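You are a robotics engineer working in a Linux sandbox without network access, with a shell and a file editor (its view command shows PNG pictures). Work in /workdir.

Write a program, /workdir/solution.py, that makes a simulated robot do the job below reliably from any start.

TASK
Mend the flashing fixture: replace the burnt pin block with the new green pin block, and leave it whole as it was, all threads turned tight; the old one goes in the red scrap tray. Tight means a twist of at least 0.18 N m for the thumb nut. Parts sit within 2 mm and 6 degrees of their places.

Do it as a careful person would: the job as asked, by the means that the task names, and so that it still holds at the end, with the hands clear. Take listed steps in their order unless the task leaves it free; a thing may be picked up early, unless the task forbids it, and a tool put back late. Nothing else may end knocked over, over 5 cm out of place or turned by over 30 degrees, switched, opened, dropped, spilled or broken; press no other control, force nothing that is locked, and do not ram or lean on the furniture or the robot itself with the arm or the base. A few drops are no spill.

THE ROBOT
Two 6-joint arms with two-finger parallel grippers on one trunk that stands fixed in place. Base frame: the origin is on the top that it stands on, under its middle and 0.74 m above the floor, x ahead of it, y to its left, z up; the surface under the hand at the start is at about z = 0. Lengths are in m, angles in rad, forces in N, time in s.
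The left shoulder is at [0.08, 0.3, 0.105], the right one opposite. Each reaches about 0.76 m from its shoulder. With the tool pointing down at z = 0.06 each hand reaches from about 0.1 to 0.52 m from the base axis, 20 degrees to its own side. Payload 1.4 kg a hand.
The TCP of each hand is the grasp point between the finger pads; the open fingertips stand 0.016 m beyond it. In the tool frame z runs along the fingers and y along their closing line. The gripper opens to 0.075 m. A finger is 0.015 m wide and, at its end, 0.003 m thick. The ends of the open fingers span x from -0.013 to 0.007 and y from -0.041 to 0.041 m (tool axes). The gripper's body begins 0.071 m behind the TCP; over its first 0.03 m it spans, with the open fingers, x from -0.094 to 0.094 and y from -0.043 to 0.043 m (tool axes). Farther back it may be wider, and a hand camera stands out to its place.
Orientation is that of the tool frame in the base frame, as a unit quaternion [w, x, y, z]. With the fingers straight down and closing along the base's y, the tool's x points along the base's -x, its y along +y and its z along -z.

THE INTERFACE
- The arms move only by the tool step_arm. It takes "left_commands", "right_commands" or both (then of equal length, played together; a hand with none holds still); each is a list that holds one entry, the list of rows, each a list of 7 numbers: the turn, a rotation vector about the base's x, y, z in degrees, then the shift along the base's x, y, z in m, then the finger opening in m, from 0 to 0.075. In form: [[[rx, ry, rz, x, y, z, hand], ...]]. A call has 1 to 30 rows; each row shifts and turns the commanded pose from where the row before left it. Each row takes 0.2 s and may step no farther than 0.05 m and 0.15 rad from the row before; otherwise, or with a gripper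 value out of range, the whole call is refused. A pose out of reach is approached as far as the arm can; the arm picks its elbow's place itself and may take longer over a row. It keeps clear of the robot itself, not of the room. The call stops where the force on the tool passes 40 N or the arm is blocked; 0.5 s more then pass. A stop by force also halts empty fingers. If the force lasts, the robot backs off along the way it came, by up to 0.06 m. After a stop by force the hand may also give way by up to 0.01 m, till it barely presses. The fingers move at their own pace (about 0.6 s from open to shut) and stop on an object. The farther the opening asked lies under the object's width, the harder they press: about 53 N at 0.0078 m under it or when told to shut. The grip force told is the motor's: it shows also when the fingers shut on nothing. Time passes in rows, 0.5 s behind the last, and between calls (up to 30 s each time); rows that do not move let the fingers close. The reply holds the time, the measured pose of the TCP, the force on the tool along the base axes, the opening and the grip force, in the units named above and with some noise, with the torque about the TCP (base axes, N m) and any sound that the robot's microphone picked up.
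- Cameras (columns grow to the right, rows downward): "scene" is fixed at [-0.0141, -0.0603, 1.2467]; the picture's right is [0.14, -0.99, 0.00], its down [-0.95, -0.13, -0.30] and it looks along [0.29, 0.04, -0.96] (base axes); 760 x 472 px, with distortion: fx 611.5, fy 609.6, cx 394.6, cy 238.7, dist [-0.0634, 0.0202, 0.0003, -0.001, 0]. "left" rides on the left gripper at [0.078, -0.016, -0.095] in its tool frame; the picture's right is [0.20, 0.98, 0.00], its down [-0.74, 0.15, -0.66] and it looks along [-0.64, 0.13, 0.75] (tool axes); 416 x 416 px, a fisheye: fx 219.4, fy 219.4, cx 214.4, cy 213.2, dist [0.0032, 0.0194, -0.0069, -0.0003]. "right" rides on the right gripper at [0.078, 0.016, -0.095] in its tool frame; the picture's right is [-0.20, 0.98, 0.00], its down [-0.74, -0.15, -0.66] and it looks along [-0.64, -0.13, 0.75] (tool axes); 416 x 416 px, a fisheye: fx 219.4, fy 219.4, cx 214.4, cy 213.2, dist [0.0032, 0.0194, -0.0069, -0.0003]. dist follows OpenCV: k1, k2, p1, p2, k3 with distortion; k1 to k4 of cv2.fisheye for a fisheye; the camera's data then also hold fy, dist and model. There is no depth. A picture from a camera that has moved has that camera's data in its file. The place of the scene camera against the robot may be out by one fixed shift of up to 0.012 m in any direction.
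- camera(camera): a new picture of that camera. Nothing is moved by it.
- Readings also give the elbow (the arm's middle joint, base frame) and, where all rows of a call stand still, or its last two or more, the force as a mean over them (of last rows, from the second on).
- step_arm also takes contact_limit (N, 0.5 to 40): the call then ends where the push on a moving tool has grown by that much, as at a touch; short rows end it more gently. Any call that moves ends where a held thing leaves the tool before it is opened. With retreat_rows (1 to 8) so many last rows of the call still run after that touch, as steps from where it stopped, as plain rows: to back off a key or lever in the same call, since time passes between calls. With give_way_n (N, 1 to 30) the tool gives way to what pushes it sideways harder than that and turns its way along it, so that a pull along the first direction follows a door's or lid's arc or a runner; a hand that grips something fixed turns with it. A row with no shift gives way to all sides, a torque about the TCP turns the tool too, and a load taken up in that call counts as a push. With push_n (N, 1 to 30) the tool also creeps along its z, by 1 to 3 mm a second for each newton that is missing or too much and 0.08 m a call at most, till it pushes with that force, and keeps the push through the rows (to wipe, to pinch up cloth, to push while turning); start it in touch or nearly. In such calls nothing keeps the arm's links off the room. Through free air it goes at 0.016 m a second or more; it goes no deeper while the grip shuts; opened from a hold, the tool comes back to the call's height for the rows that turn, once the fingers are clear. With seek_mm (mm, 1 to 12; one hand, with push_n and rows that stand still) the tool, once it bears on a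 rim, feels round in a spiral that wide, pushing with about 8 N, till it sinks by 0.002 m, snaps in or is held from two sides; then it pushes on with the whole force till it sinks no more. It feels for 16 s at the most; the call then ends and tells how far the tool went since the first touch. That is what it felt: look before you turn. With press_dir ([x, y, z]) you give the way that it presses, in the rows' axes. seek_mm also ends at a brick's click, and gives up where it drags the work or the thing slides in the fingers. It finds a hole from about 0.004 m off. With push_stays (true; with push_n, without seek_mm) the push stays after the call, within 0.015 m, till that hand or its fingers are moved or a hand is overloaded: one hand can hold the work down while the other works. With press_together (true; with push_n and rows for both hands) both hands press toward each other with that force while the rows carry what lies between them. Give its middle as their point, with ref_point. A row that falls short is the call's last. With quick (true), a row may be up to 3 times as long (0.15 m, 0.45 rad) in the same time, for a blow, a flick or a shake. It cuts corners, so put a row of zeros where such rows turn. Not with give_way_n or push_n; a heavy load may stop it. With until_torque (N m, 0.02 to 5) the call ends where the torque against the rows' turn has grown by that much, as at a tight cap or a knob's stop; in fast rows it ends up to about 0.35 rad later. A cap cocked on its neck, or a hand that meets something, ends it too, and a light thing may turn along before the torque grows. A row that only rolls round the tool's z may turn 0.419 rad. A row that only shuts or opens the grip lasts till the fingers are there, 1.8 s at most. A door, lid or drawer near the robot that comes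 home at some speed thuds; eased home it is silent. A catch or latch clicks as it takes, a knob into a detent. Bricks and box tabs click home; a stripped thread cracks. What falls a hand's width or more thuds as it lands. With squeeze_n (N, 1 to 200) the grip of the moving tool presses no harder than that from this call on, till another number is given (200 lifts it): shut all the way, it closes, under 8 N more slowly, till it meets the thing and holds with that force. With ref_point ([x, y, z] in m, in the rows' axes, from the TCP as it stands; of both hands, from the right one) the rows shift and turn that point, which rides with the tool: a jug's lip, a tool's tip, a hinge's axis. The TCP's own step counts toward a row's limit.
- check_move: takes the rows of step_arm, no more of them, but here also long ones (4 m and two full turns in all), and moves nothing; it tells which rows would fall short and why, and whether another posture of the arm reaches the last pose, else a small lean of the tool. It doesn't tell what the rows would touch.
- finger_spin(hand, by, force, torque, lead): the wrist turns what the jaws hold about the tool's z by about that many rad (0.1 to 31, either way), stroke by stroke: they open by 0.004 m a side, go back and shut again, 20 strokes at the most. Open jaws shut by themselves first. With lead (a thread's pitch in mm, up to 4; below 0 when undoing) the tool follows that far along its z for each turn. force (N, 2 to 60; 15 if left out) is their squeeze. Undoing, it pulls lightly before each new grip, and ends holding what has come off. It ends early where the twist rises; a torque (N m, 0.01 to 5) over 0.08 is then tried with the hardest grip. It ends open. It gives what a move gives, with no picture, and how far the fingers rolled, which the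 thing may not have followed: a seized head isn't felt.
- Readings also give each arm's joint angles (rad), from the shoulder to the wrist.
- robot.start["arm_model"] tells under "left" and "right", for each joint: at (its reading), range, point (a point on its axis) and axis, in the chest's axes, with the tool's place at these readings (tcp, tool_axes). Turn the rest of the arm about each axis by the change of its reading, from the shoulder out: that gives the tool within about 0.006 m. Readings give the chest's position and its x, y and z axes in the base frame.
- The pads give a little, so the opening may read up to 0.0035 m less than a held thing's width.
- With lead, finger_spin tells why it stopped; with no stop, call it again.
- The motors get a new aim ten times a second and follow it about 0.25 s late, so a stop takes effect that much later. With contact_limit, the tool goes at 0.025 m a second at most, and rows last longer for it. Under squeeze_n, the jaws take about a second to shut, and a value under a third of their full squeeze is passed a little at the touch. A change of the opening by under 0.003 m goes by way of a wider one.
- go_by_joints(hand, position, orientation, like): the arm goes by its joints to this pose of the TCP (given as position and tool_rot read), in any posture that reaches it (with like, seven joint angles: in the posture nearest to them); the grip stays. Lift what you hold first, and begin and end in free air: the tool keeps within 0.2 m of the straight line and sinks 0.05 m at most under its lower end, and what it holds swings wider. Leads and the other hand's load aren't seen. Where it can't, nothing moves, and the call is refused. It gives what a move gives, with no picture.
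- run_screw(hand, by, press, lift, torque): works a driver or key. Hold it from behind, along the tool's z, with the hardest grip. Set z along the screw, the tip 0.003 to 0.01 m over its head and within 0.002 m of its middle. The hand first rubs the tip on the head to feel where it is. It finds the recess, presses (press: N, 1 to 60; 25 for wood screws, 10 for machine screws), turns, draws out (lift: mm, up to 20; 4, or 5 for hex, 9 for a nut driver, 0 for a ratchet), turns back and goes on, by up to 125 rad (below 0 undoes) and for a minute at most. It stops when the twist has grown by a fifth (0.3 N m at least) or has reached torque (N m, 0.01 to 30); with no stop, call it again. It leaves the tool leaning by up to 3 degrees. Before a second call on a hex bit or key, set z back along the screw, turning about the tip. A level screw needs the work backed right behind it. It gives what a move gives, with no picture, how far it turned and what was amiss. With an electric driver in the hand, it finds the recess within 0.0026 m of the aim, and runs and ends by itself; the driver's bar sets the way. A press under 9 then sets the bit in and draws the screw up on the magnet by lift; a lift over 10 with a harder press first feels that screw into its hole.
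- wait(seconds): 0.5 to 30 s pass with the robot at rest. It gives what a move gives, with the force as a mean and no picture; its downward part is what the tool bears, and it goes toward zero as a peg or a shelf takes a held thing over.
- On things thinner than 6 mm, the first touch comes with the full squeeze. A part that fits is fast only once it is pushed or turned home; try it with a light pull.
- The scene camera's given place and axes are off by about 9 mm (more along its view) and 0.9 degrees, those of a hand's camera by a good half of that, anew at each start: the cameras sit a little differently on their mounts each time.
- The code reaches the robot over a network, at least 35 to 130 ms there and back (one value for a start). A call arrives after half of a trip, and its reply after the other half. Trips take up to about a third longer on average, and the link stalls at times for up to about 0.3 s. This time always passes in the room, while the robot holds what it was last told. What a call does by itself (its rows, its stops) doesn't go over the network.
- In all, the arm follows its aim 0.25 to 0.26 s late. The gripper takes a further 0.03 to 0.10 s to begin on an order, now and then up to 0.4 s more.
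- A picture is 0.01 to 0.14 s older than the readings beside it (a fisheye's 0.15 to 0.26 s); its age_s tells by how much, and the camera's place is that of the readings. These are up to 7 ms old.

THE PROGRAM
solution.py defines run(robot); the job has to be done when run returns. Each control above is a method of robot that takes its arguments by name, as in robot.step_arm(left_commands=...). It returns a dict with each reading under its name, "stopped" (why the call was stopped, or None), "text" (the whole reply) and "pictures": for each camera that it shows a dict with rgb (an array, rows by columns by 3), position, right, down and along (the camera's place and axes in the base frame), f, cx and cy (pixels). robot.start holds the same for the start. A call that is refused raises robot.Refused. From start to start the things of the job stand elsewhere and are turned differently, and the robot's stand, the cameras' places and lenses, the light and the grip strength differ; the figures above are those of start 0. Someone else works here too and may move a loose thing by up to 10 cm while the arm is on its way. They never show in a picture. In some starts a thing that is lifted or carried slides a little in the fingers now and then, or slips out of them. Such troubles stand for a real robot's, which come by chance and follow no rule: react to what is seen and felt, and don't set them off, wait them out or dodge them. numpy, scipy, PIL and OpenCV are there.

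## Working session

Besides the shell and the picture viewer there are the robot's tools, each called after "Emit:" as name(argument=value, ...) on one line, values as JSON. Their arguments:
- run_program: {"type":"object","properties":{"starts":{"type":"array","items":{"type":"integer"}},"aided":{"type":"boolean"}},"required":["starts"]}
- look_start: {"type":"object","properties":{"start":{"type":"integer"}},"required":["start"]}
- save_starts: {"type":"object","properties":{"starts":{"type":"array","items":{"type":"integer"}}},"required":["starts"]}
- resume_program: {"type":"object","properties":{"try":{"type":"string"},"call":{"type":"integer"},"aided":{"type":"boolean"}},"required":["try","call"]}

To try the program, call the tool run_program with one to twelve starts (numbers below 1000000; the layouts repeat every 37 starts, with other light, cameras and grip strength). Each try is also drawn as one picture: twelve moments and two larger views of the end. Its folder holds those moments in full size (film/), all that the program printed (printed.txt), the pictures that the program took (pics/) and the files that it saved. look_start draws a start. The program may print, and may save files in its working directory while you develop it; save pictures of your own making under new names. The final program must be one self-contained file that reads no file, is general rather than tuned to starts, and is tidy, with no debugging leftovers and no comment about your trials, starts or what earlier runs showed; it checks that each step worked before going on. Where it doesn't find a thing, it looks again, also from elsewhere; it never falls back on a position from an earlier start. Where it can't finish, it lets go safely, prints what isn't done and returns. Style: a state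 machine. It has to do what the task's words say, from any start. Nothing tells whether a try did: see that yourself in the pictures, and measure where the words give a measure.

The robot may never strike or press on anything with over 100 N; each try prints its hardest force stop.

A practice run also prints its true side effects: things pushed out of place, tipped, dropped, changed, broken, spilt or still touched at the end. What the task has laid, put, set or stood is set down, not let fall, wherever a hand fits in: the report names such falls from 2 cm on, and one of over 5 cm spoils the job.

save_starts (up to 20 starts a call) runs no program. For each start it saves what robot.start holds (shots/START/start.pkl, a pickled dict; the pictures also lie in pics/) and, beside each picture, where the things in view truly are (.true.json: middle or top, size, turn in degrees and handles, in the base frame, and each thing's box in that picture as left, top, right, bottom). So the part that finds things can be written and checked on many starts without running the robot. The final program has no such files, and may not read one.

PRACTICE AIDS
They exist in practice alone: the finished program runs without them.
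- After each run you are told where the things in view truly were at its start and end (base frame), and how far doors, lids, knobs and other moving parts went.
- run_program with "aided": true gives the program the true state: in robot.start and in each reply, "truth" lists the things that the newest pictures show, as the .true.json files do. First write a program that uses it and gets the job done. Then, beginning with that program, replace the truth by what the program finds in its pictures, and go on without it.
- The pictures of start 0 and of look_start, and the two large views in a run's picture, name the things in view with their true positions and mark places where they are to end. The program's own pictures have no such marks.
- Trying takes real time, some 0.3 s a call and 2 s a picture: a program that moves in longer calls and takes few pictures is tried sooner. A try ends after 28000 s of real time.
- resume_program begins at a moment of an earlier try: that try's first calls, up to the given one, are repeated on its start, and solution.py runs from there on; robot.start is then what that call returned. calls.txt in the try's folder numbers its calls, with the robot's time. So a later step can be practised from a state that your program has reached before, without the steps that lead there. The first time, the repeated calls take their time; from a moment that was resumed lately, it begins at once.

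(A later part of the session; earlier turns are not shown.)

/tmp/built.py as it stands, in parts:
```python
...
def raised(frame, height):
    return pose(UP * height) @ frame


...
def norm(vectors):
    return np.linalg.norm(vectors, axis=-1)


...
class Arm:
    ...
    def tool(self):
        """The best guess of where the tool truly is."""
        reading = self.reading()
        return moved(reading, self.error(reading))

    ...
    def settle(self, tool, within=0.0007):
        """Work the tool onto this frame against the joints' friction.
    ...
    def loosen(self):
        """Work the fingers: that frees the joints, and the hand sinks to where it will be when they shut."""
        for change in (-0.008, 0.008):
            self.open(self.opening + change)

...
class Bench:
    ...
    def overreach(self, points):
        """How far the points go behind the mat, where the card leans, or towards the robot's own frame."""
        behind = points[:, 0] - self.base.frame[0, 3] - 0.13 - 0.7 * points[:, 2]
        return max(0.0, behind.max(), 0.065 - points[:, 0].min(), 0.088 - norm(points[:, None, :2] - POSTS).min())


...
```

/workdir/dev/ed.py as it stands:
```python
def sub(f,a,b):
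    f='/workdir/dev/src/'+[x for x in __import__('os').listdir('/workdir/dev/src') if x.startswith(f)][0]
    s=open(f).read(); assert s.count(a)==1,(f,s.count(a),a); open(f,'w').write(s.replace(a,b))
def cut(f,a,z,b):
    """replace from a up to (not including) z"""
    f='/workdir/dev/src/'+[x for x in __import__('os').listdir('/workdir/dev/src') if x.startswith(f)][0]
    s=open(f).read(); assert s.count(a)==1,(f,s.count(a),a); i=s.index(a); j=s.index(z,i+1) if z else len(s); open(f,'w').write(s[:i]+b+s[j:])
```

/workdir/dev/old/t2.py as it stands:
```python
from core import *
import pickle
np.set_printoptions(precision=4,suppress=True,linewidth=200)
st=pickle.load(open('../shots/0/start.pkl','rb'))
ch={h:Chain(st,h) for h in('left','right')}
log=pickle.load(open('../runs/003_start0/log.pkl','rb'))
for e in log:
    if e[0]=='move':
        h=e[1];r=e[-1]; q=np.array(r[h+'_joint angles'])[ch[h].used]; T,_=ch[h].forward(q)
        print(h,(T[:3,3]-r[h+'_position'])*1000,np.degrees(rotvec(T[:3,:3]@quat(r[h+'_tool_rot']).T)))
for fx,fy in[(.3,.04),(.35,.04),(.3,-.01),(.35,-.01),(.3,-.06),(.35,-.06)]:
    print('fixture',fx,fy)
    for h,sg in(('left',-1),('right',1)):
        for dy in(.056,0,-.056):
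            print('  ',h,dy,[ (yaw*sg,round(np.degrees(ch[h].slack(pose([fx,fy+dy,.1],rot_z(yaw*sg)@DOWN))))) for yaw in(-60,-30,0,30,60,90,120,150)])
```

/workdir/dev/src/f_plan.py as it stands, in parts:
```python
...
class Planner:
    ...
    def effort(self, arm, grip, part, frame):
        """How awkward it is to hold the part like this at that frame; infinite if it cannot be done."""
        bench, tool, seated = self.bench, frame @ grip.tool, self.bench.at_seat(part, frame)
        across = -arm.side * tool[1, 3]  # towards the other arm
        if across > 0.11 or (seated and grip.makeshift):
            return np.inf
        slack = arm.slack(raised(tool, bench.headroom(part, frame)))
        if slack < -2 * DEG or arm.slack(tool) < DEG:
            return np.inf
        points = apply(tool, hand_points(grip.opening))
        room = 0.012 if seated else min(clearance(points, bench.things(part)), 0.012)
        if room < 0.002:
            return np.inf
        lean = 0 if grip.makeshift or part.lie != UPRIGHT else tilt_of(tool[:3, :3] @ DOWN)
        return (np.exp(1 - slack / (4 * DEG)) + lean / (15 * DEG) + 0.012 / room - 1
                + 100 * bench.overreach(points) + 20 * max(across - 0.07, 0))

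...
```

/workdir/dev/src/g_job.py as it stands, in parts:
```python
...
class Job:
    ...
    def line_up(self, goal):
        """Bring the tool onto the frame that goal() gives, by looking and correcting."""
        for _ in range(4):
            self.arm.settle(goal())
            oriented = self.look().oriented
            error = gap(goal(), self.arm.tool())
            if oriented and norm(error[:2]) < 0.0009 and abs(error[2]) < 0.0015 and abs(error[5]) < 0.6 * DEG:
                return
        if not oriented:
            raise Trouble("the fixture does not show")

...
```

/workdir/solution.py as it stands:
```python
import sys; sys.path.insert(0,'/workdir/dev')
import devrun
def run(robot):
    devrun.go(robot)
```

```bash
cd /workdir/dev; python - <<'E'
from ed import *
sub('g_','''        for _ in range(4):
            arm.settle(raised(tool, touched - level[2, 3] + 0.0022))
            arm.loosen()
            if 0.0007 < arm.tool()[2, 3] - touched - height < 0.0025:
                return
''','''        spare = 0.0019
        for _ in range(4):
            arm.settle(raised(tool, touched - level[2, 3] + spare))
            arm.loosen()
            excess = arm.tool()[2, 3] - touched - height - 0.0013
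            if abs(excess) < 0.0009:
                return
            spare -= excess / 2
''')
sub('f_','''                + 100 * bench.overreach(points) + 20 * max(across - 0.07, 0))''','''                + 100 * bench.overreach(points) + 20 * max(across - 0.07, 0) + 25 * max(stretch - 0.4, 0))''')
sub('f_','''        return (np.exp(1 - slack''','''        stretch = norm(tool[:2, 3] - arm.chain.points[0, :2])  # far out the arm is soft
        return (np.exp(1 - slack''')
E
cat t2.py; time python t2.py 0 1 4 6 17 22 24 26 2>&1 | cut -c1-250
```

```text
from lib import *
class R:
    def check_move(s,**k): return {"text":""}
    class Refused(Exception): pass
ims=[]
for i in map(int,sys.argv[1:]):
    r=R(); r.start=pickle.load(open(f'../shots/{i}/start.pkl','rb')); job=Job(r); b=job.bench; t0=time.time()
    sc=Picture(r.start['pictures']['scene']); ok=b.find_fixture(sc); b.note_mat(sc); t=truths(i); off=b.base.frame[:3,3]-np.r_[t['nest plate']['centre'][:2],0]
    o=[]
    for th,n in((b.tray,'red scrap tray'),(b.new,'green pin block')):
        th.frame=b.discover(sc,th)
        o.append(None if th.frame is None else (((th.frame[:3,3]-off-t[n]['centre'])[:2]*1000).round() if n in t else '?'))
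        if th.frame is None and n in t: th.frame=flat_pose(*(t[n]['centre']+off)[:2],0,t[n]['yaw']*DEG)
    for a in job.arms: a.state[6:9]=off
    t1=time.time()
    try:
        job.allot()
        o+=[(h.arm.hand[0],round(h.effort,1)) for p in(b.plate,b.board,b.bridge,*b.nuts) for h in [job.planner.choose_hold(p,False)]]
        o+=[(h.arm.hand[0],round(h.effort,1)) for p in(b.old,b.new) for h in [job.planner.choose_hold(p,True)]]
    except Exception as e: o.append(repr(e))
    print(i,ok,*o,round(t1-t0,1),round(time.time()-t1,1))
    im=np.stack([b.bare*120]*3,-1).astype(np.uint8)
    for sh,fr in b.things()+[(p.shape,p.spot) for p in b.stack if p.spot is not None]:
        c=(apply(fr,shape_points(sh))-BENCH_CELLS[0,0])[:,1::-1]/CELL; cv2.polylines(im,[cv2.convexHull(np.round(c).astype(np.int32))],True,(255,200,0))
    ims.append(im[::-1,::-1])
sheet(ims,3)
0 True [ 2. -0.] [-0.  0.] ('r', np.float64(1.1)) ('r', np.float64(0.4)) ('r', np.float64(1.3)) ('l', np.float64(0.2)) ('r', np.float64(0.1)) ('r', np.float64(0.2)) ('l', np.float64(0.8)) 0.8 2.5
1 True [ 1. -2.] [-1. -1.] ('l', np.float64(0.2)) ('l', np.float64(0.0)) ('l', np.float64(0.3)) ('l', np.float64(0.1)) ('r', np.float64(0.1)) ('r', np.float64(0.3)) ('l', np.float64(0.0)) 0.6 2.7
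4 True [ 4. -5.] [1. 2.] ('r', np.float64(0.3)) ('r', np.float64(0.1)) ('r', np.float64(0.4)) ('r', np.float64(0.9)) ('r', np.float64(0.1)) ('r', np.float64(0.0)) ('l', np.float64(2.8)) 0.5 2.7
6 True [ 1. -5.] [-2.  1.] ('l', np.float64(0.5)) ('l', np.float64(0.1)) ('l', np.float64(0.8)) ('l', np.float64(0.1)) ('r', np.float64(2.0)) ('r', np.float64(2.5)) ('l', np.float64(0.0)) 0.6 2.6
17 True [ 3. -4.] [-1. -3.] ('l', np.float64(0.2)) ('l', np.float64(0.0)) ('l', np.float64(0.3)) ('l', np.float64(0.1)) ('r', np.float64(0.1)) ('r', np.float64(0.5)) ('l', np.float64(2.9)) 0.6 2.5
22 True [ 3. -4.] None ('l', np.float64(0.2)) ('l', np.float64(0.0)) ('l', np.float64(0.3)) ('l', np.float64(0.1)) ('r', np.float64(0.1)) ('r', np.float64(0.3)) ('l', np.float64(0.0)) 0.6 2.6
24 True [ 2. -6.] [-3. -3.] ('r', np.float64(0.6)) ('r', np.float64(0.2)) ('r', np.float64(0.7)) ('l', np.float64(1.8)) ('r', np.float64(0.1)) ('r', np.float64(0.2)) ('r', np.float64(0.8)) 0.5 4.2
26 True [ 5. -2.] [-3.  0.] ('l', np.float64(0.5)) ('l', np.float64(0.1)) ('l', np.float64(0.8)) ('l', np.float64(0.1)) ('r', np.float64(0.7)) ('r', np.float64(1.9)) ('l', np.float64(0.0)) 0.6 2.6
real	0m28.551s
user	0m30.761s
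sys	0m0.288s
```

```bash
cd /workdir; ls; cat dev/build.sh; cat dev/head.txt; wc -l dev/src/*.py; cat dev/cfg.json
```

```text
crop.py
dev
mont.py
pics
pp.sh
runs
shots
solution.py
start0
v
#!/bin/bash
cat /workdir/dev/head.txt /workdir/dev/src/*.py > /workdir/solution.py
python3 -m pyflakes /workdir/solution.py 2>/dev/null; python3 -c "import ast;ast.parse(open('/workdir/solution.py').read())" && wc -l /workdir/solution.py
"""Mend the flashing fixture: swap the burnt pin block for the green one.

The two thumb nuts come off, then the bridge, the reference board and the nest plate, and each is
parked on bare mat. The burnt block goes in the scrap tray and the green one takes its place. The
stack goes back as it was, and the nuts are run down and tightened.

The arms' readings lie millimetres and degrees from the truth, so each hand finds its place by
fitting the outlines of known shapes to its camera's pictures. The state machine is the class Job.
"""

   99 dev/src/a_geometry.py
  182 dev/src/b_shapes.py
  317 dev/src/c_pictures.py
  370 dev/src/d_arm.py
  327 dev/src/e_bench.py
   99 dev/src/f_plan.py
  480 dev/src/g_job.py
 1874 total
{"stop":"sum(job.troubles.values())>=6 or max(job.visits.values())>=9"}
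```

```bash
cd /workdir; cat dev/src/a_geometry.py dev/src/b_shapes.py dev/src/c_pictures.py
```

```text
from collections import Counter, namedtuple
from contextlib import suppress

import cv2
import numpy as np
from scipy.ndimage import gaussian_filter1d
from scipy.spatial.transform import Rotation

# ---------------------------------------------------------------- geometry

DOWN = np.diag([-1.0, 1.0, -1.0])  # tool pointing down, closing along y
UP = np.array([0.0, 0.0, 1.0])
DEG = np.pi / 180


class Trouble(Exception):
    """A step did not come out as it should."""


def rot(vector):
    return Rotation.from_rotvec(vector).as_matrix()


def rotvec(matrix):
    return Rotation.from_matrix(matrix).as_rotvec()


def rot_z(angle):
    return rot(UP * angle)


def pose(position=(0, 0, 0), turn=None):
    result = np.eye(4)
    result[:3, 3] = position
    if turn is not None:
        result[:3, :3] = turn
    return result


def flat_pose(x, y, z=0.0, yaw=0.0):
    return pose((x, y, z), rot_z(yaw))


def inv(frame):
    return pose(-frame[:3, :3].T @ frame[:3, 3], frame[:3, :3].T)


def apply(frame, points):
    return np.asarray(points) @ frame[:3, :3].T + frame[:3, 3]


def moved(frame, step):
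    """The frame shifted by step[:3] and turned about its own origin by step[3:]."""
    return pose(frame[:3, 3] + step[:3], rot(step[3:]) @ frame[:3, :3])


def raised(frame, height):
    return pose(UP * height) @ frame


def gap(goal, frame):
    """The step that takes frame to goal."""
    return np.r_[goal[:3, 3] - frame[:3, 3], rotvec(goal[:3, :3] @ frame[:3, :3].T)]


def yaw_of(frame):
    return np.arctan2(frame[1, 0] - frame[0, 1], frame[0, 0] + frame[1, 1])


def tilt_of(frame):
    return np.arccos(np.clip(frame[2, 2], -1, 1))


def levelled(frame, z):
    return flat_pose(frame[0, 3], frame[1, 3], z, yaw_of(frame))


def wrap(angle, period=2 * np.pi):
    return (angle + period / 2) % period - period / 2


def norm(vectors):
    return np.linalg.norm(vectors, axis=-1)


def unit(vectors):
    return vectors / (norm(vectors)[..., None] + 1e-12)


def squared_up(matrix):
    u, _, vt = np.linalg.svd(matrix)
    return u @ vt


def spread(*sigmas):
    """Covariance of a step, from three shifts in mm and three turns in degrees."""
    return np.diag((np.array(sigmas) * np.repeat([1e-3, DEG], 3)) ** 2)


# ---------------------------------------------------------------- shapes

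class Box:
    """An upright box in a part's frame. Its edges are looked for only if it has a hue."""

    def __init__(self, hue, half, z0, z1, at=(0, 0), bevel=0.0, spacing=0.002):
        self.hue, self.bevel = hue, bevel
        self.lo = np.array([at[0] - half[0], at[1] - half[1], z0])
        self.hi = np.array([at[0] + half[0], at[1] + half[1], z1])
        axes, rows = np.eye(3), []
        for k in range(3):
            i, j = (k + 1) % 3, (k + 2) % 3
            count = max(2, round((self.hi[k] - self.lo[k]) / spacing))
            for si, sj in ((-1, -1), (-1, 1), (1, -1), (1, 1)):
                corner = np.where(axes[i] * si + axes[j] * sj > 0, self.hi, self.lo)
                for t in np.arange(1, count) / count:
                    point = corner + axes[k] * t * (self.hi[k] - self.lo[k])
                    rows.append((point, axes[k], axes[i] * si, axes[j] * sj))
        self.samples = [np.array(column) for column in zip(*rows)]

    def edges(self, eye):
        return facing_edges(eye, *self.samples, self.bevel)

    def hides(self, eye, points, grow):
        way = points - eye
        way[np.abs(way) < 1e-9] = 1e-9
        a, b = (self.lo - grow - eye) / way, (self.hi + grow - eye) / way
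        enter, leave = np.minimum(a, b).max(1), np.maximum(a, b).min(1)
        return (enter < leave) & (enter < 1) & (leave > 0)

    def distance(self, points):
        return norm(np.maximum(np.maximum(self.lo - points, points - self.hi), 0))


class Tub(Box):
    """A box that is open at the top."""

    def __init__(self, hue, half, height, wall):
        super().__init__(hue, (half, half), 0, height, bevel=wall)
        self.walls = [Box(None, np.roll((wall / 2, half), k), 0, height, np.roll((side * (half - wall / 2), 0), k))
                      for k in (0, 1) for side in (-1, 1)]

    def hides(self, eye, points, grow):
        return np.any([wall.hides(eye, points, grow) for wall in self.walls], axis=0)

    def distance(self, points):
        return np.min([wall.distance(points) for wall in self.walls], axis=0)


class Cylinder:
    """An upright cylinder in a part's frame."""

    def __init__(self, hue, radius, z0, z1, at=(0, 0)):
        self.hue, self.radius, self.z0, self.z1 = hue, radius, z0, z1
        self.at = np.array([at[0], at[1], 0.0])
        out = circle(max(12, int(2 * np.pi * radius / 0.0015)))
        ring, ups = self.at + out * radius, np.tile(UP, (len(out), 1))
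        out = np.vstack([out, out])
        self.samples = [np.vstack([ring + UP * z1, ring + UP * z0]), np.cross(UP, out), out,
                        np.vstack([ups, -ups])]

    def edges(self, eye):
        found = [facing_edges(eye, *self.samples, 0.0)]
        side = (eye - self.at)[:2]
        heights = np.arange(self.z0 + 0.001, self.z1 - 0.0005, 0.002)
        if norm(side) > 2 * self.radius:
            for sign in (-1, 1):
                angle = np.arctan2(side[1], side[0]) + sign * np.arccos(self.radius / norm(side))
                out = np.tile([np.cos(angle), np.sin(angle), 0], (len(heights), 1))
                found.append((self.at + out * self.radius + np.outer(heights, UP),
                              np.tile(UP, (len(heights), 1)), out, np.ones(len(heights), bool)))
        return [np.concatenate(column) for column in zip(*found)]

    def hides(self, eye, points, grow):
        way, eye = points - eye, eye - self.at
        way[np.abs(way) < 1e-9] = 1e-9
        a, b = (self.z0 - grow - eye[2]) / way[:, 2], (self.z1 + grow - eye[2]) / way[:, 2]
        enter, leave = np.maximum(np.minimum(a, b), 0), np.minimum(np.maximum(a, b), 1)
        nearest = np.clip(-(way[:, :2] @ eye[:2]) / (way[:, :2] ** 2).sum(1), enter, leave)
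        return (enter < leave) & (norm(eye[:2] + nearest[:, None] * way[:, :2]) < self.radius + grow)

    def distance(self, points):
        return np.hypot(np.maximum(norm((points - self.at)[:, :2]) - self.radius, 0),
                        np.maximum(np.maximum(self.z0 - points[:, 2], points[:, 2] - self.z1), 0))


class Turned:
    """A solid that lies at some frame within the part's."""

    def __init__(self, solid, frame):
        self.solid, self.frame, self.back, self.hue = solid, frame, inv(frame), solid.hue
        self.samples = [apply(frame, solid.samples[0])]

    def edges(self, eye):
        points, along, out, rim = self.solid.edges(apply(self.back, eye))
        return apply(self.frame, points), along @ self.back[:3, :3], out @ self.back[:3, :3], rim

    def hides(self, eye, points, grow):
        return self.solid.hides(apply(self.back, eye), apply(self.back, points), grow)

    def distance(self, points):
        return self.solid.distance(apply(self.back, points))


def circle(count):
    angles = np.linspace(0, 2 * np.pi, count, endpoint=False)
    return np.column_stack([np.cos(angles), np.sin(angles), np.zeros(count)])


def facing_edges(eye, points, along, face_a, face_b, bevel):
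    """Edge points that face the eye: place, direction, outward normal, whether on the outline."""
    view = unit(eye - points)
    a, b = (view * face_a).sum(1), (view * face_b).sum(1)
    out = unit(np.cross(along, view))
    out *= np.sign((out * (face_a + face_b)).sum(1))[:, None]
    rim = (a > 0) != (b > 0)
    keep = rim | ((a > 0.15) & (b > 0.15))
    points = points + bevel * (np.where(rim[:, None], out, unit(face_a + face_b)) - face_a - face_b)
    return points[keep], along[keep], out[keep], rim[keep]


# Each shape is a list of solids around its own foot, the one that is easiest to spot first.
# The fixture's long side runs along y.
STUD_Y, STUD_SHOULDER, STUD_TOP = 0.056, 0.057, 0.071
BASE = [Box("blue", (0.045, 0.08), 0, 0.018, bevel=0.0015), Box(None, (0.012, 0.102), 0, 0.004),
        Box("not blue", (0.0248, 0.0248), 0.018, 0.022),
        *(Cylinder(hue, radius, z0, z1, (0, y)) for y in (-STUD_Y, STUD_Y) for hue, radius, z0, z1 in
          ((None, 0.008, 0.018, 0.03), ("not blue", 0.008, 0.0339, 0.034), (None, 0.003, 0.034, STUD_TOP)))]
PLATE = [Box("tan", (0.025, 0.072), 0, 0.006)]
BRIDGE = [Box("red", (0.011, 0.07), 0.0093, 0.019, bevel=0.0005),
          *(Box(None, (0.01, 0.003), 0, 0.008, (0, y)) for y in (-0.066, 0.066))]
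NUT, NUT_COLLAR = [Cylinder("brass", 0.0128, 0.004, 0.014)], Cylinder("brass", 0.0065, 0, 0.003)
BOARD_DISC = 0.0028
BOARD = [Box("tape", (0.0075, 0.0033), 0.003, 0.008, (0.0012, 0.0105), spacing=0.001),
         Cylinder("white", 0.0175, 0.0027, BOARD_DISC),
         Box(None, (0.0075, 0.0102), 0.003, 0.008, (0.001, -0.003)), Cylinder(None, 0.0045, 0.003, 0.007, (-0.0105, 0))]
NEW_BLOCK = [Box("green", (0.021, 0.021), 0, 0.015)]
OLD_BLOCK = [Box("brown", (0.021, 0.021), 0, 0.015)]
TRAY = [Tub("red", 0.055, 0.028, 0.003)]
POSTS = np.array([[0.02, 0.0], [0.08, 0.3], [0.08, -0.3]])  # the scene camera's pole and the shoulders

# A finger in the tool frame: z, x of its far edge, its thickness. The near edge is straight.
FINGER = np.array([[0.016, -0.0057, 0.0026], [0.0, -0.0202, 0.0055], [-0.012, -0.0312, 0.0077],
                   [-0.025, -0.0429, 0.0132], [-0.05, -0.0655, 0.0237], [-0.06, -0.074, 0.026]])
FINGER_NEAR = 0.0057
FINGER_TIP = 0.016
FINGER_REACH = 0.017  # from the TCP to where the fingertips touch


def finger_edges(z, opening, side):
    """Points at heights z on a finger's outer, near and far edge."""
    far, thick = (np.interp(-z, -FINGER[:, 0], FINGER[:, k]) for k in (1, 2))
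    slope = np.clip(0.002 - z, 0, None) * 0.062
    near = np.full(len(z), FINGER_NEAR)
    return [np.column_stack([x, side * (opening / 2 + y), z])
            for x, y in ((near, thick), (near, slope), (far, slope))]


def hand_points(opening):
    """Points in the tool frame that enclose the fingers, the gripper's body and its camera."""
    heights = np.arange(FINGER_REACH, -0.06, -0.004)
    points = []
    for side in (-1, 1):
        outer, near, _ = finger_edges(heights, opening, side)
        back = np.interp(heights, (-0.044, FINGER_REACH), (-0.094, -0.008))
        for edge in (outer, near):
            points += [edge + np.outer(share * (back - FINGER_NEAR), (1, 0, 0)) for share in (0, 0.5, 1)]
        points.append([[x, side * y, z] for x, y, z in ((-0.094, 0.05, -0.071), (0.01, 0.05, -0.071),
                                                        (0.1, 0.03, -0.075), (0.1, 0.03, -0.11))])
    return np.vstack(points)


def shape_points(shape):
    return np.vstack([solid.samples[0][::2] for solid in shape])


def clearance(points, parts):
    """The least distance between the points and the parts, given as (shape, frame)."""
    return min((solid.distance(apply(inv(frame), points)).min(initial=1)
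                for shape, frame in parts for solid in shape), default=1)


# ---------------------------------------------------------------- pictures

# Hue angle, its tolerance and the least saturation, in white-balanced log colour.
HUES = {"blue": (140, 45, 0.12), "tan": (-75, 35, 0.2), "brass": (-70, 35, 0.2),
        "tape": (-78, 30, 0.4), "brown": (-60, 40, 0.15), "red": (-5, 35, 0.35), "green": (-150, 35, 0.3)}
CELL = 0.002
BENCH_CELLS = np.stack(np.meshgrid(np.arange(0.06, 0.56, CELL), np.arange(-0.44, 0.44, CELL), [0.0],
                                   indexing="ij"), -1)[:, :, 0]


class Picture:
    """One picture with its lens, balanced on the grey of the bench mat."""

    def __init__(self, shot):
        self.rgb = np.asarray(shot["rgb"])
        self.size = np.array(self.rgb.shape[1::-1])
        self.focal = np.array([shot["f"], shot.get("fy", shot["f"])])
        self.centre = np.array([shot["cx"], shot["cy"]])
        self.dist = np.array(shot.get("dist", np.zeros(5)), float)
        self.fisheye = shot.get("model") == "fisheye"
        self.told = pose(shot["position"],
                         squared_up(np.column_stack([shot["right"], shot["down"], shot["along"]])))
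        self.camera = self.told
        self.pixels = np.stack(np.meshgrid(*map(np.arange, self.size)), -1)
        self.clear = ((self.pixels > 1) & (self.pixels < self.size - 2)).all(-1)
        if self.fisheye:
            self.clear &= norm(self.pixels - self.centre) < 1.04 * self.focal[0]
        self.image = self.rgb.astype(np.float32) / self.mat_colour().astype(np.float32)
        logs = np.log(cv2.GaussianBlur(self.image, (0, 0), 0.7) + 0.06)
        self.chroma = logs[..., [0, 2]] - logs[..., 1:2]
        self.maps = {}
        self.carried = []  # the load in the fingers, as (shape, frame)
        self.oriented = False  # whether the camera's place was checked on the fixture

    def mat_colour(self):
        pixels = self.pixels[::4, ::4][self.clear[::4, ::4]]
        spots = self.on_plane(pixels, 0.0)
        colours = cv2.blur(self.rgb, (3, 3))[pixels[:, 1], pixels[:, 0]] + 1.0
        keep = ((spots[:, 0] > 0) & (spots[:, 0] < 0.43) & (np.abs(spots[:, 1]) < 0.45)
                & (colours.min(1) > 45) & (colours.max(1) < 245))
        colours = colours[keep] if keep.sum() > 50 else colours
        chroma = np.log(colours[:, [0, 2]] / colours[:, 1:2])
        mode = np.median(chroma, 0)
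        for width in (0.2, 0.1, 0.05):
            weights = np.exp(-0.5 * (norm(chroma - mode) / width) ** 2) + 1e-9
            mode = np.average(chroma, 0, weights)
        return np.average(colours[:, 1], 0, weights) * np.exp([mode[0], 0, mode[1]])

    def project(self, points):
        """Pixels of points given in the camera's frame."""
        x, y, z, k = points[..., 0], points[..., 1], points[..., 2], self.dist
        if self.fisheye:
            radius = np.hypot(x, y) + 1e-12
            angle = np.minimum(np.arctan2(radius, z), 1.5)
            q = angle * angle
            gain = angle * (1 + q * (k[0] + q * (k[1] + q * (k[2] + q * k[3])))) / radius
            return np.stack([x * gain, y * gain], -1) * self.focal + self.centre
        x, y = x / z, y / z
        q = x * x + y * y
        gain = 1 + q * (k[0] + q * (k[1] + q * k[4]))
        return np.stack([x * gain + 2 * k[2] * x * y + k[3] * (q + 2 * x * x),
                         y * gain + 2 * k[3] * x * y + k[2] * (q + 2 * y * y)], -1) * self.focal + self.centre

    def where(self, points):
        """Pixels of points given on the bench."""
        return self.project(apply(inv(self.camera), points))

    def on_plane(self, pixels, z):
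        """Where the rays through these pixels meet the level plane at height z."""
        aim = goal = (pixels - self.centre) / self.focal
        for _ in range(6):
            angle = norm(aim)[..., None]
            rays = np.concatenate([unit(aim) * np.sin(angle), np.cos(angle)] if self.fisheye
                                  else [aim, np.ones_like(angle)], -1)
            aim = aim + goal - (self.project(rays) - self.centre) / self.focal
        rays = rays @ self.camera[:3, :3].T
        return self.camera[:3, 3] + rays * (z - self.camera[2, 3]) / np.minimum(rays[..., 2:], -1e-3)

    def mask_hand(self, mount, opening):
        """Leave out the pixels that the hand covers."""
        covered = np.zeros(self.clear.shape, np.uint8)
        for side in (-1, 1):
            pixels = self.project(apply(inv(mount), finger_edges(FINGER[:, 0], opening, side)))
            for k in range(len(FINGER) - 1):
                corners = np.round(pixels[:, k:k + 2].reshape(-1, 2)).astype(np.int32)
                cv2.fillConvexPoly(covered, cv2.convexHull(corners), 1)
        body = [[FINGER_NEAR, y, -0.058] for y in np.linspace(-0.2, 0.2, 21)]
        line = self.project(apply(inv(mount), body))
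        line = np.vstack([line, [[2000, 2000], [-2000, 2000]]])
        cv2.fillPoly(covered, [np.round(line).astype(np.int32)], 1)
        self.clear &= cv2.dilate(covered, np.ones((3, 3))) == 0

    def hue(self, name):
        """How surely each pixel has this colour, from 0 to 1."""
        if name not in self.maps:
            if name == "white":
                least = self.image.min(2)
                sure = (np.clip((least / (cv2.GaussianBlur(least, (0, 0), 15) + 0.02) - 1.05) / 0.25, 0, 1)
                        * np.clip(2 - norm(self.chroma) / 0.15, 0, 1))
            elif name == "not blue":
                sure = 1 - self.hue("blue")
            else:
                middle, tolerance, least = HUES[name]
                off = np.abs(wrap(np.arctan2(self.chroma[..., 1], self.chroma[..., 0]) / DEG - middle, 360))
                sure = np.clip((tolerance - off) / 15 + 0.5, 0, 1) * np.clip(norm(self.chroma) / least - 0.5, 0, 1)
            if name == "brass":
                sure = np.maximum(sure, np.clip((self.rgb[..., :2].min(-1) - 225.0) / 20, 0, 1))
            self.maps[name] = sure.astype(np.float32)
        return self.maps[name]

    def sees(self, pixels):
        index = np.clip(np.round(pixels), 0, self.size - 1).astype(int)
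        return self.clear[index[..., 1], index[..., 0]]


def sample(image, pixels):
    pixels = np.clip(pixels, -1, 5000).astype(np.float32)
    return cv2.remap(image, pixels[..., 0], pixels[..., 1], cv2.INTER_LINEAR, borderMode=cv2.BORDER_REPLICATE)


def hidden(eye, points, parts, skip=None):
    """Which points lie behind one of the parts, given as (shape, frame)."""
    result = np.zeros(len(points), bool)
    for shape, frame in parts:
        back = inv(frame)
        for solid in shape:
            if solid is not skip:
                result |= solid.hides(apply(back, eye), apply(back, points), 0.0008)
    return result


def outline(eye, parts, others=()):
    """Edge points of the parts that can be seen from eye, with their colours."""
    found = []
    for index, (shape, frame) in enumerate(parts):
        rest = list(parts[:index]) + list(parts[index + 1:]) + list(others)
        for solid in shape:
            if solid.hue:
                points, along, out, rim = solid.edges(apply(inv(frame), eye))
                points = apply(frame, points)
                ahead = points + unit(eye - points) * 0.003
                keep = ~(hidden(eye, ahead, rest) | hidden(eye, ahead, [(shape, frame)], solid))
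                found.append((points[keep], along[keep] @ frame[:3, :3].T, out[keep] @ frame[:3, :3].T,
                              rim[keep], np.full(keep.sum(), solid.hue)))
    return [np.concatenate(column) for column in zip(*found)]


def across(picture, frame, points, along, out):
    """Pixels of edge points, and their outward normals in the picture."""
    pixels = picture.project(apply(frame, points))
    tangent = picture.project(apply(frame, points + along * 1e-4)) - pixels
    normals = unit(tangent[:, ::-1] * [-1, 1])
    outward = picture.project(apply(frame, points + out * 1e-4)) - pixels
    return pixels, normals * np.where((normals * outward).sum(1) < 0, -1, 1)[:, None]


def best_peaks(offsets, slope, merit, reach):
    """The best peak of each profile of slopes, to a fraction of a pixel, and its score."""
    middle = slope[:, 6:-6]
    score = merit * (middle >= slope[:, 5:-7]) * (middle > slope[:, 7:-5]) * (middle > 0.02)
    score = score * np.minimum(middle / 0.15, 1) * np.exp(-0.5 * (offsets[6:-6] / reach) ** 2)
    rows, best = np.arange(len(score)), score.argmax(1)
    a, b, c = (slope[rows, best + k] for k in (5, 6, 7))
    fraction = np.clip(0.25 * (a - c) / np.minimum(a - 2 * b + c, -1e-9), -0.5, 0.5)
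    return offsets[best + 6] + fraction, score[rows, best]


def find_edges(picture, pixels, normals, rim, hues, reach):
    """How far along its normal each edge really lies, and how well it shows."""
    offsets = np.arange(-reach - 3, reach + 3.01, 0.5)
    lines = pixels[:, None] + offsets[:, None] * normals[:, None]
    change = gaussian_filter1d(sample(picture.image, lines), 1.2, axis=1, order=1) * 2
    light = change.mean(2)
    slope = np.sqrt(light ** 2 + 3 * ((change - light[..., None]) ** 2).mean(2))
    own = np.zeros(slope.shape)
    for hue in set(hues):
        own[hues == hue] = sample(picture.hue(hue), lines[hues == hue])
    inside, outside = (own[:, 2:-10] + own[:, 3:-9]) / 2, (own[:, 10:-2] + own[:, 9:-3]) / 2
    merit = (0.1 + inside) * np.where(rim[:, None], 1.15 - outside, 0.5 * (0.15 + outside))
    return best_peaks(offsets, slope, merit * picture.sees(lines[:, 2:-10]) * picture.sees(lines[:, 10:-2]), reach)


def adjust(picture, place, step, prior, points, normals, goal, score, reach):
    """Robust least squares on the step that brings the points onto their edges."""
    def errors(x):
        return (picture.project(apply(place(x), points)) * normals).sum(1) - goal

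    error = errors(step)
    slopes = np.column_stack([(errors(step + 1e-5 * axis) - error) / 1e-5 for axis in np.eye(6)])
    stiffness = np.linalg.inv(prior)
    for width in reach * np.array([1, 0.6, 0.4, 0.3, 0.25, 0.25]):
        weights = np.minimum(3 * score, 1) / (1 + (error / width) ** 2) ** 2 / (0.5 * reach ** 2)
        information = slopes.T @ (slopes * weights[:, None]) + stiffness
        step = step - np.linalg.solve(information, slopes.T @ (weights * error) + stiffness @ step)
        error = errors(step)
    return step, np.linalg.inv(information), (np.abs(error) < 1) & (score > 0.05)


class Fit:
    """The step, within the prior, that lays the parts' edges on those of the picture.

    place(step) is the parts' frame in the camera's. quality is the share of the outline in
    view that was met, count the number of its points.
    """

    def __init__(self, picture, place, prior, parts, others=(), step=None, reaches=(6, 4, 3, 2, 2)):
        self.step = np.zeros(6) if step is None else step
        self.covariance, self.quality, self.count = prior, 0.0, 0
        for reach in reaches:
            frame = place(self.step)
            points, along, out, rim, hues = outline(inv(frame)[:3, 3], parts, others)
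            pixels, normals = across(picture, frame, points, along, out)
            keep = (picture.sees(pixels + 2 * normals) & picture.sees(pixels - 2 * normals) & (rim | (reach <= 3)))
            points, pixels, normals, rim, hues = (x[keep] for x in (points, pixels, normals, rim, hues))
            if rim.sum() < 10:
                self.quality, self.count = 0.0, 0
                return
            shift, score = find_edges(picture, pixels, normals, rim, hues, reach)
            self.step, self.covariance, met = adjust(picture, place, self.step, prior, points, normals,
                                                     (pixels * normals).sum(1) + shift, score, reach)
            self.quality, self.count = met[rim].mean(), int(rim.sum())
        self.pixels, self.met = picture.project(apply(place(self.step), points)), met


def best_fit(picture, place, prior, parts, others, guess):
    """The fit from the expected place or, if that is poor, the best of several; guess() gives a step."""
    fit = Fit(picture, place, prior, parts, others)
    if fit.quality < 0.8:
        fit = max(fit, Fit(picture, place, prior, parts, others, guess()), key=lambda f: f.quality)
    if 0.3 < fit.quality < 0.88:
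        nudges = 0.002 * np.vstack([np.eye(6)[:2], -np.eye(6)[:2]])
        fit = max(fit, *(Fit(picture, place, prior, parts, others, fit.step + nudge, (2, 2, 2)) for nudge in nudges),
                  key=lambda f: f.quality)
    return fit


def search(picture, frame, parts, reach, yaws, others=(), grain=0.002):
    """The place near frame, on its level, where the parts' colours fit best: score and frame."""
    ticks = np.arange(-reach, reach + 1e-6, grain)
    shifts = np.array([[x, y, 0] for x in ticks for y in ticks])
    eye, best = picture.camera[:3, 3], (-1.0, frame)
    for yaw in yaws:
        turned = moved(frame, np.r_[0, 0, 0, UP * yaw])
        points, _, out, rim, hues = outline(eye, [(shape, turned @ at) for shape, at in parts], others)
        total, count = np.zeros(len(shifts)), np.zeros(len(shifts))
        for hue in set(hues[rim]):
            pick = np.flatnonzero(rim & (hues == hue))[::max(1, rim.sum() // 60)]
            inner, outer = (picture.where(points[pick] + side * 1.2 * grain * out[pick] + shifts[:, None])
                            for side in (-1, 1))
            seen = picture.sees(inner) & picture.sees(outer)
            total += (seen * (sample(picture.hue(hue), inner) - sample(picture.hue(hue), outer))).sum(1)
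            count += (0.25 + 0.75 * seen).sum(1)
        scores = total / np.maximum(count, 1)
        if scores.max() > best[0]:
            best = (scores.max(), pose(shifts[scores.argmax()]) @ turned)
    return best


def blobs(picture, hue, z, least, most, others=()):
    """Middles of the patches of this colour over the bench whose area (m²) lies in the range."""
    cells = BENCH_CELLS + UP * z
    pixels = picture.where(cells)
    patch = (sample(picture.hue(hue), pixels) > 0.5) & picture.sees(pixels)
    patch[patch] = ~hidden(picture.camera[:3, 3], cells[patch], others)
    patch = cv2.morphologyEx(patch.astype(np.uint8), cv2.MORPH_OPEN, np.ones((2, 2)))
    _, _, stats, middles = cv2.connectedComponentsWithStats(patch)
    return [cells[0, 0] + CELL * np.array([middles[k, 1], middles[k, 0], 0])
            for k in np.argsort(-stats[:, 4]) if k and least < stats[k, 4] * CELL ** 2 < most]


def bare_cells(picture, others):
    """Which cells of the bench the picture shows, and which of them are bare mat."""
    eye, pixels = picture.camera[:3, 3], picture.where(BENCH_CELLS)
    seen = picture.sees(pixels) & (norm(BENCH_CELLS - eye) < 1.8 * eye[2])
    seen[seen] = ~hidden(eye, BENCH_CELLS[seen], others)
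    light = sample(cv2.GaussianBlur(picture.image.mean(2), (0, 0), 0.7), pixels)
    around = cv2.medianBlur(np.clip(light * 100, 0, 255).astype(np.uint8), 21) / 100
    return seen, ((norm(sample(picture.chroma, pixels)) < 0.16) & (light > 0.3)
                  & (light < 1.35 * around) & (light > 0.6 * around))


def coloured_cells(picture, others):
    """Which cells of the bench show a patch of colour, well away from the parts."""
    seen = cv2.erode(bare_cells(picture, others)[0].astype(np.uint8), np.ones((7, 7)))
    coloured = norm(sample(picture.chroma, picture.where(BENCH_CELLS))) > 0.25
    return cv2.morphologyEx(seen * coloured, cv2.MORPH_OPEN, np.ones((3, 3))) > 0


def fit_mount(picture, mount, opening):
    """The camera's true place in the tool frame, from the fingers' outline; None if unclear."""
    def place(x):
        return inv(mount) @ moved(np.eye(4), x)

    heights = np.arange(0.015, -0.04, -0.002)
    points, along, out = [], [], []
    for side in (-1, 1):
        edges, beyond = finger_edges(heights, opening, side), finger_edges(heights + 1e-4, opening, side)
        for k, sign in ((0, 1), (2, -1)):
            points += list(edges[k])
            along += list(unit(beyond[k] - edges[k]))
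            out += [[0, side * sign, 0]] * len(heights)
        points += [[FINGER_NEAR, side * (opening / 2 + 0.0012), FINGER_TIP]] * 4
        along += [[0, 1, 0]] * 4
        out += [[0, 0, 1]] * 4
    points, along, out = np.array(points), np.array(along), np.array(out)
    grey, step = picture.image.mean(2), np.zeros(6)
    for reach in (30, 20, 12, 8, 5, 3, 2, 2):
        pixels, normals = across(picture, place(step), points, along, out)
        offsets = np.arange(-reach - 3, reach + 3.01, 0.5)
        lines = sample(grey, pixels[:, None] + offsets[:, None] * normals[:, None])
        slope = gaussian_filter1d(lines, 1.2, axis=1, order=1) * 2
        shift, score = best_peaks(offsets, slope, np.clip((0.8 - lines[:, 1:-11]) / 0.3, 0, 1), reach)
        step, _, met = adjust(picture, place, step, spread(6, 6, 6, 0.3, 0.3, 0.3), points, normals,
                              (pixels * normals).sum(1) + shift, score, reach)
    return inv(place(step)) if met.mean() > 0.7 else None
```

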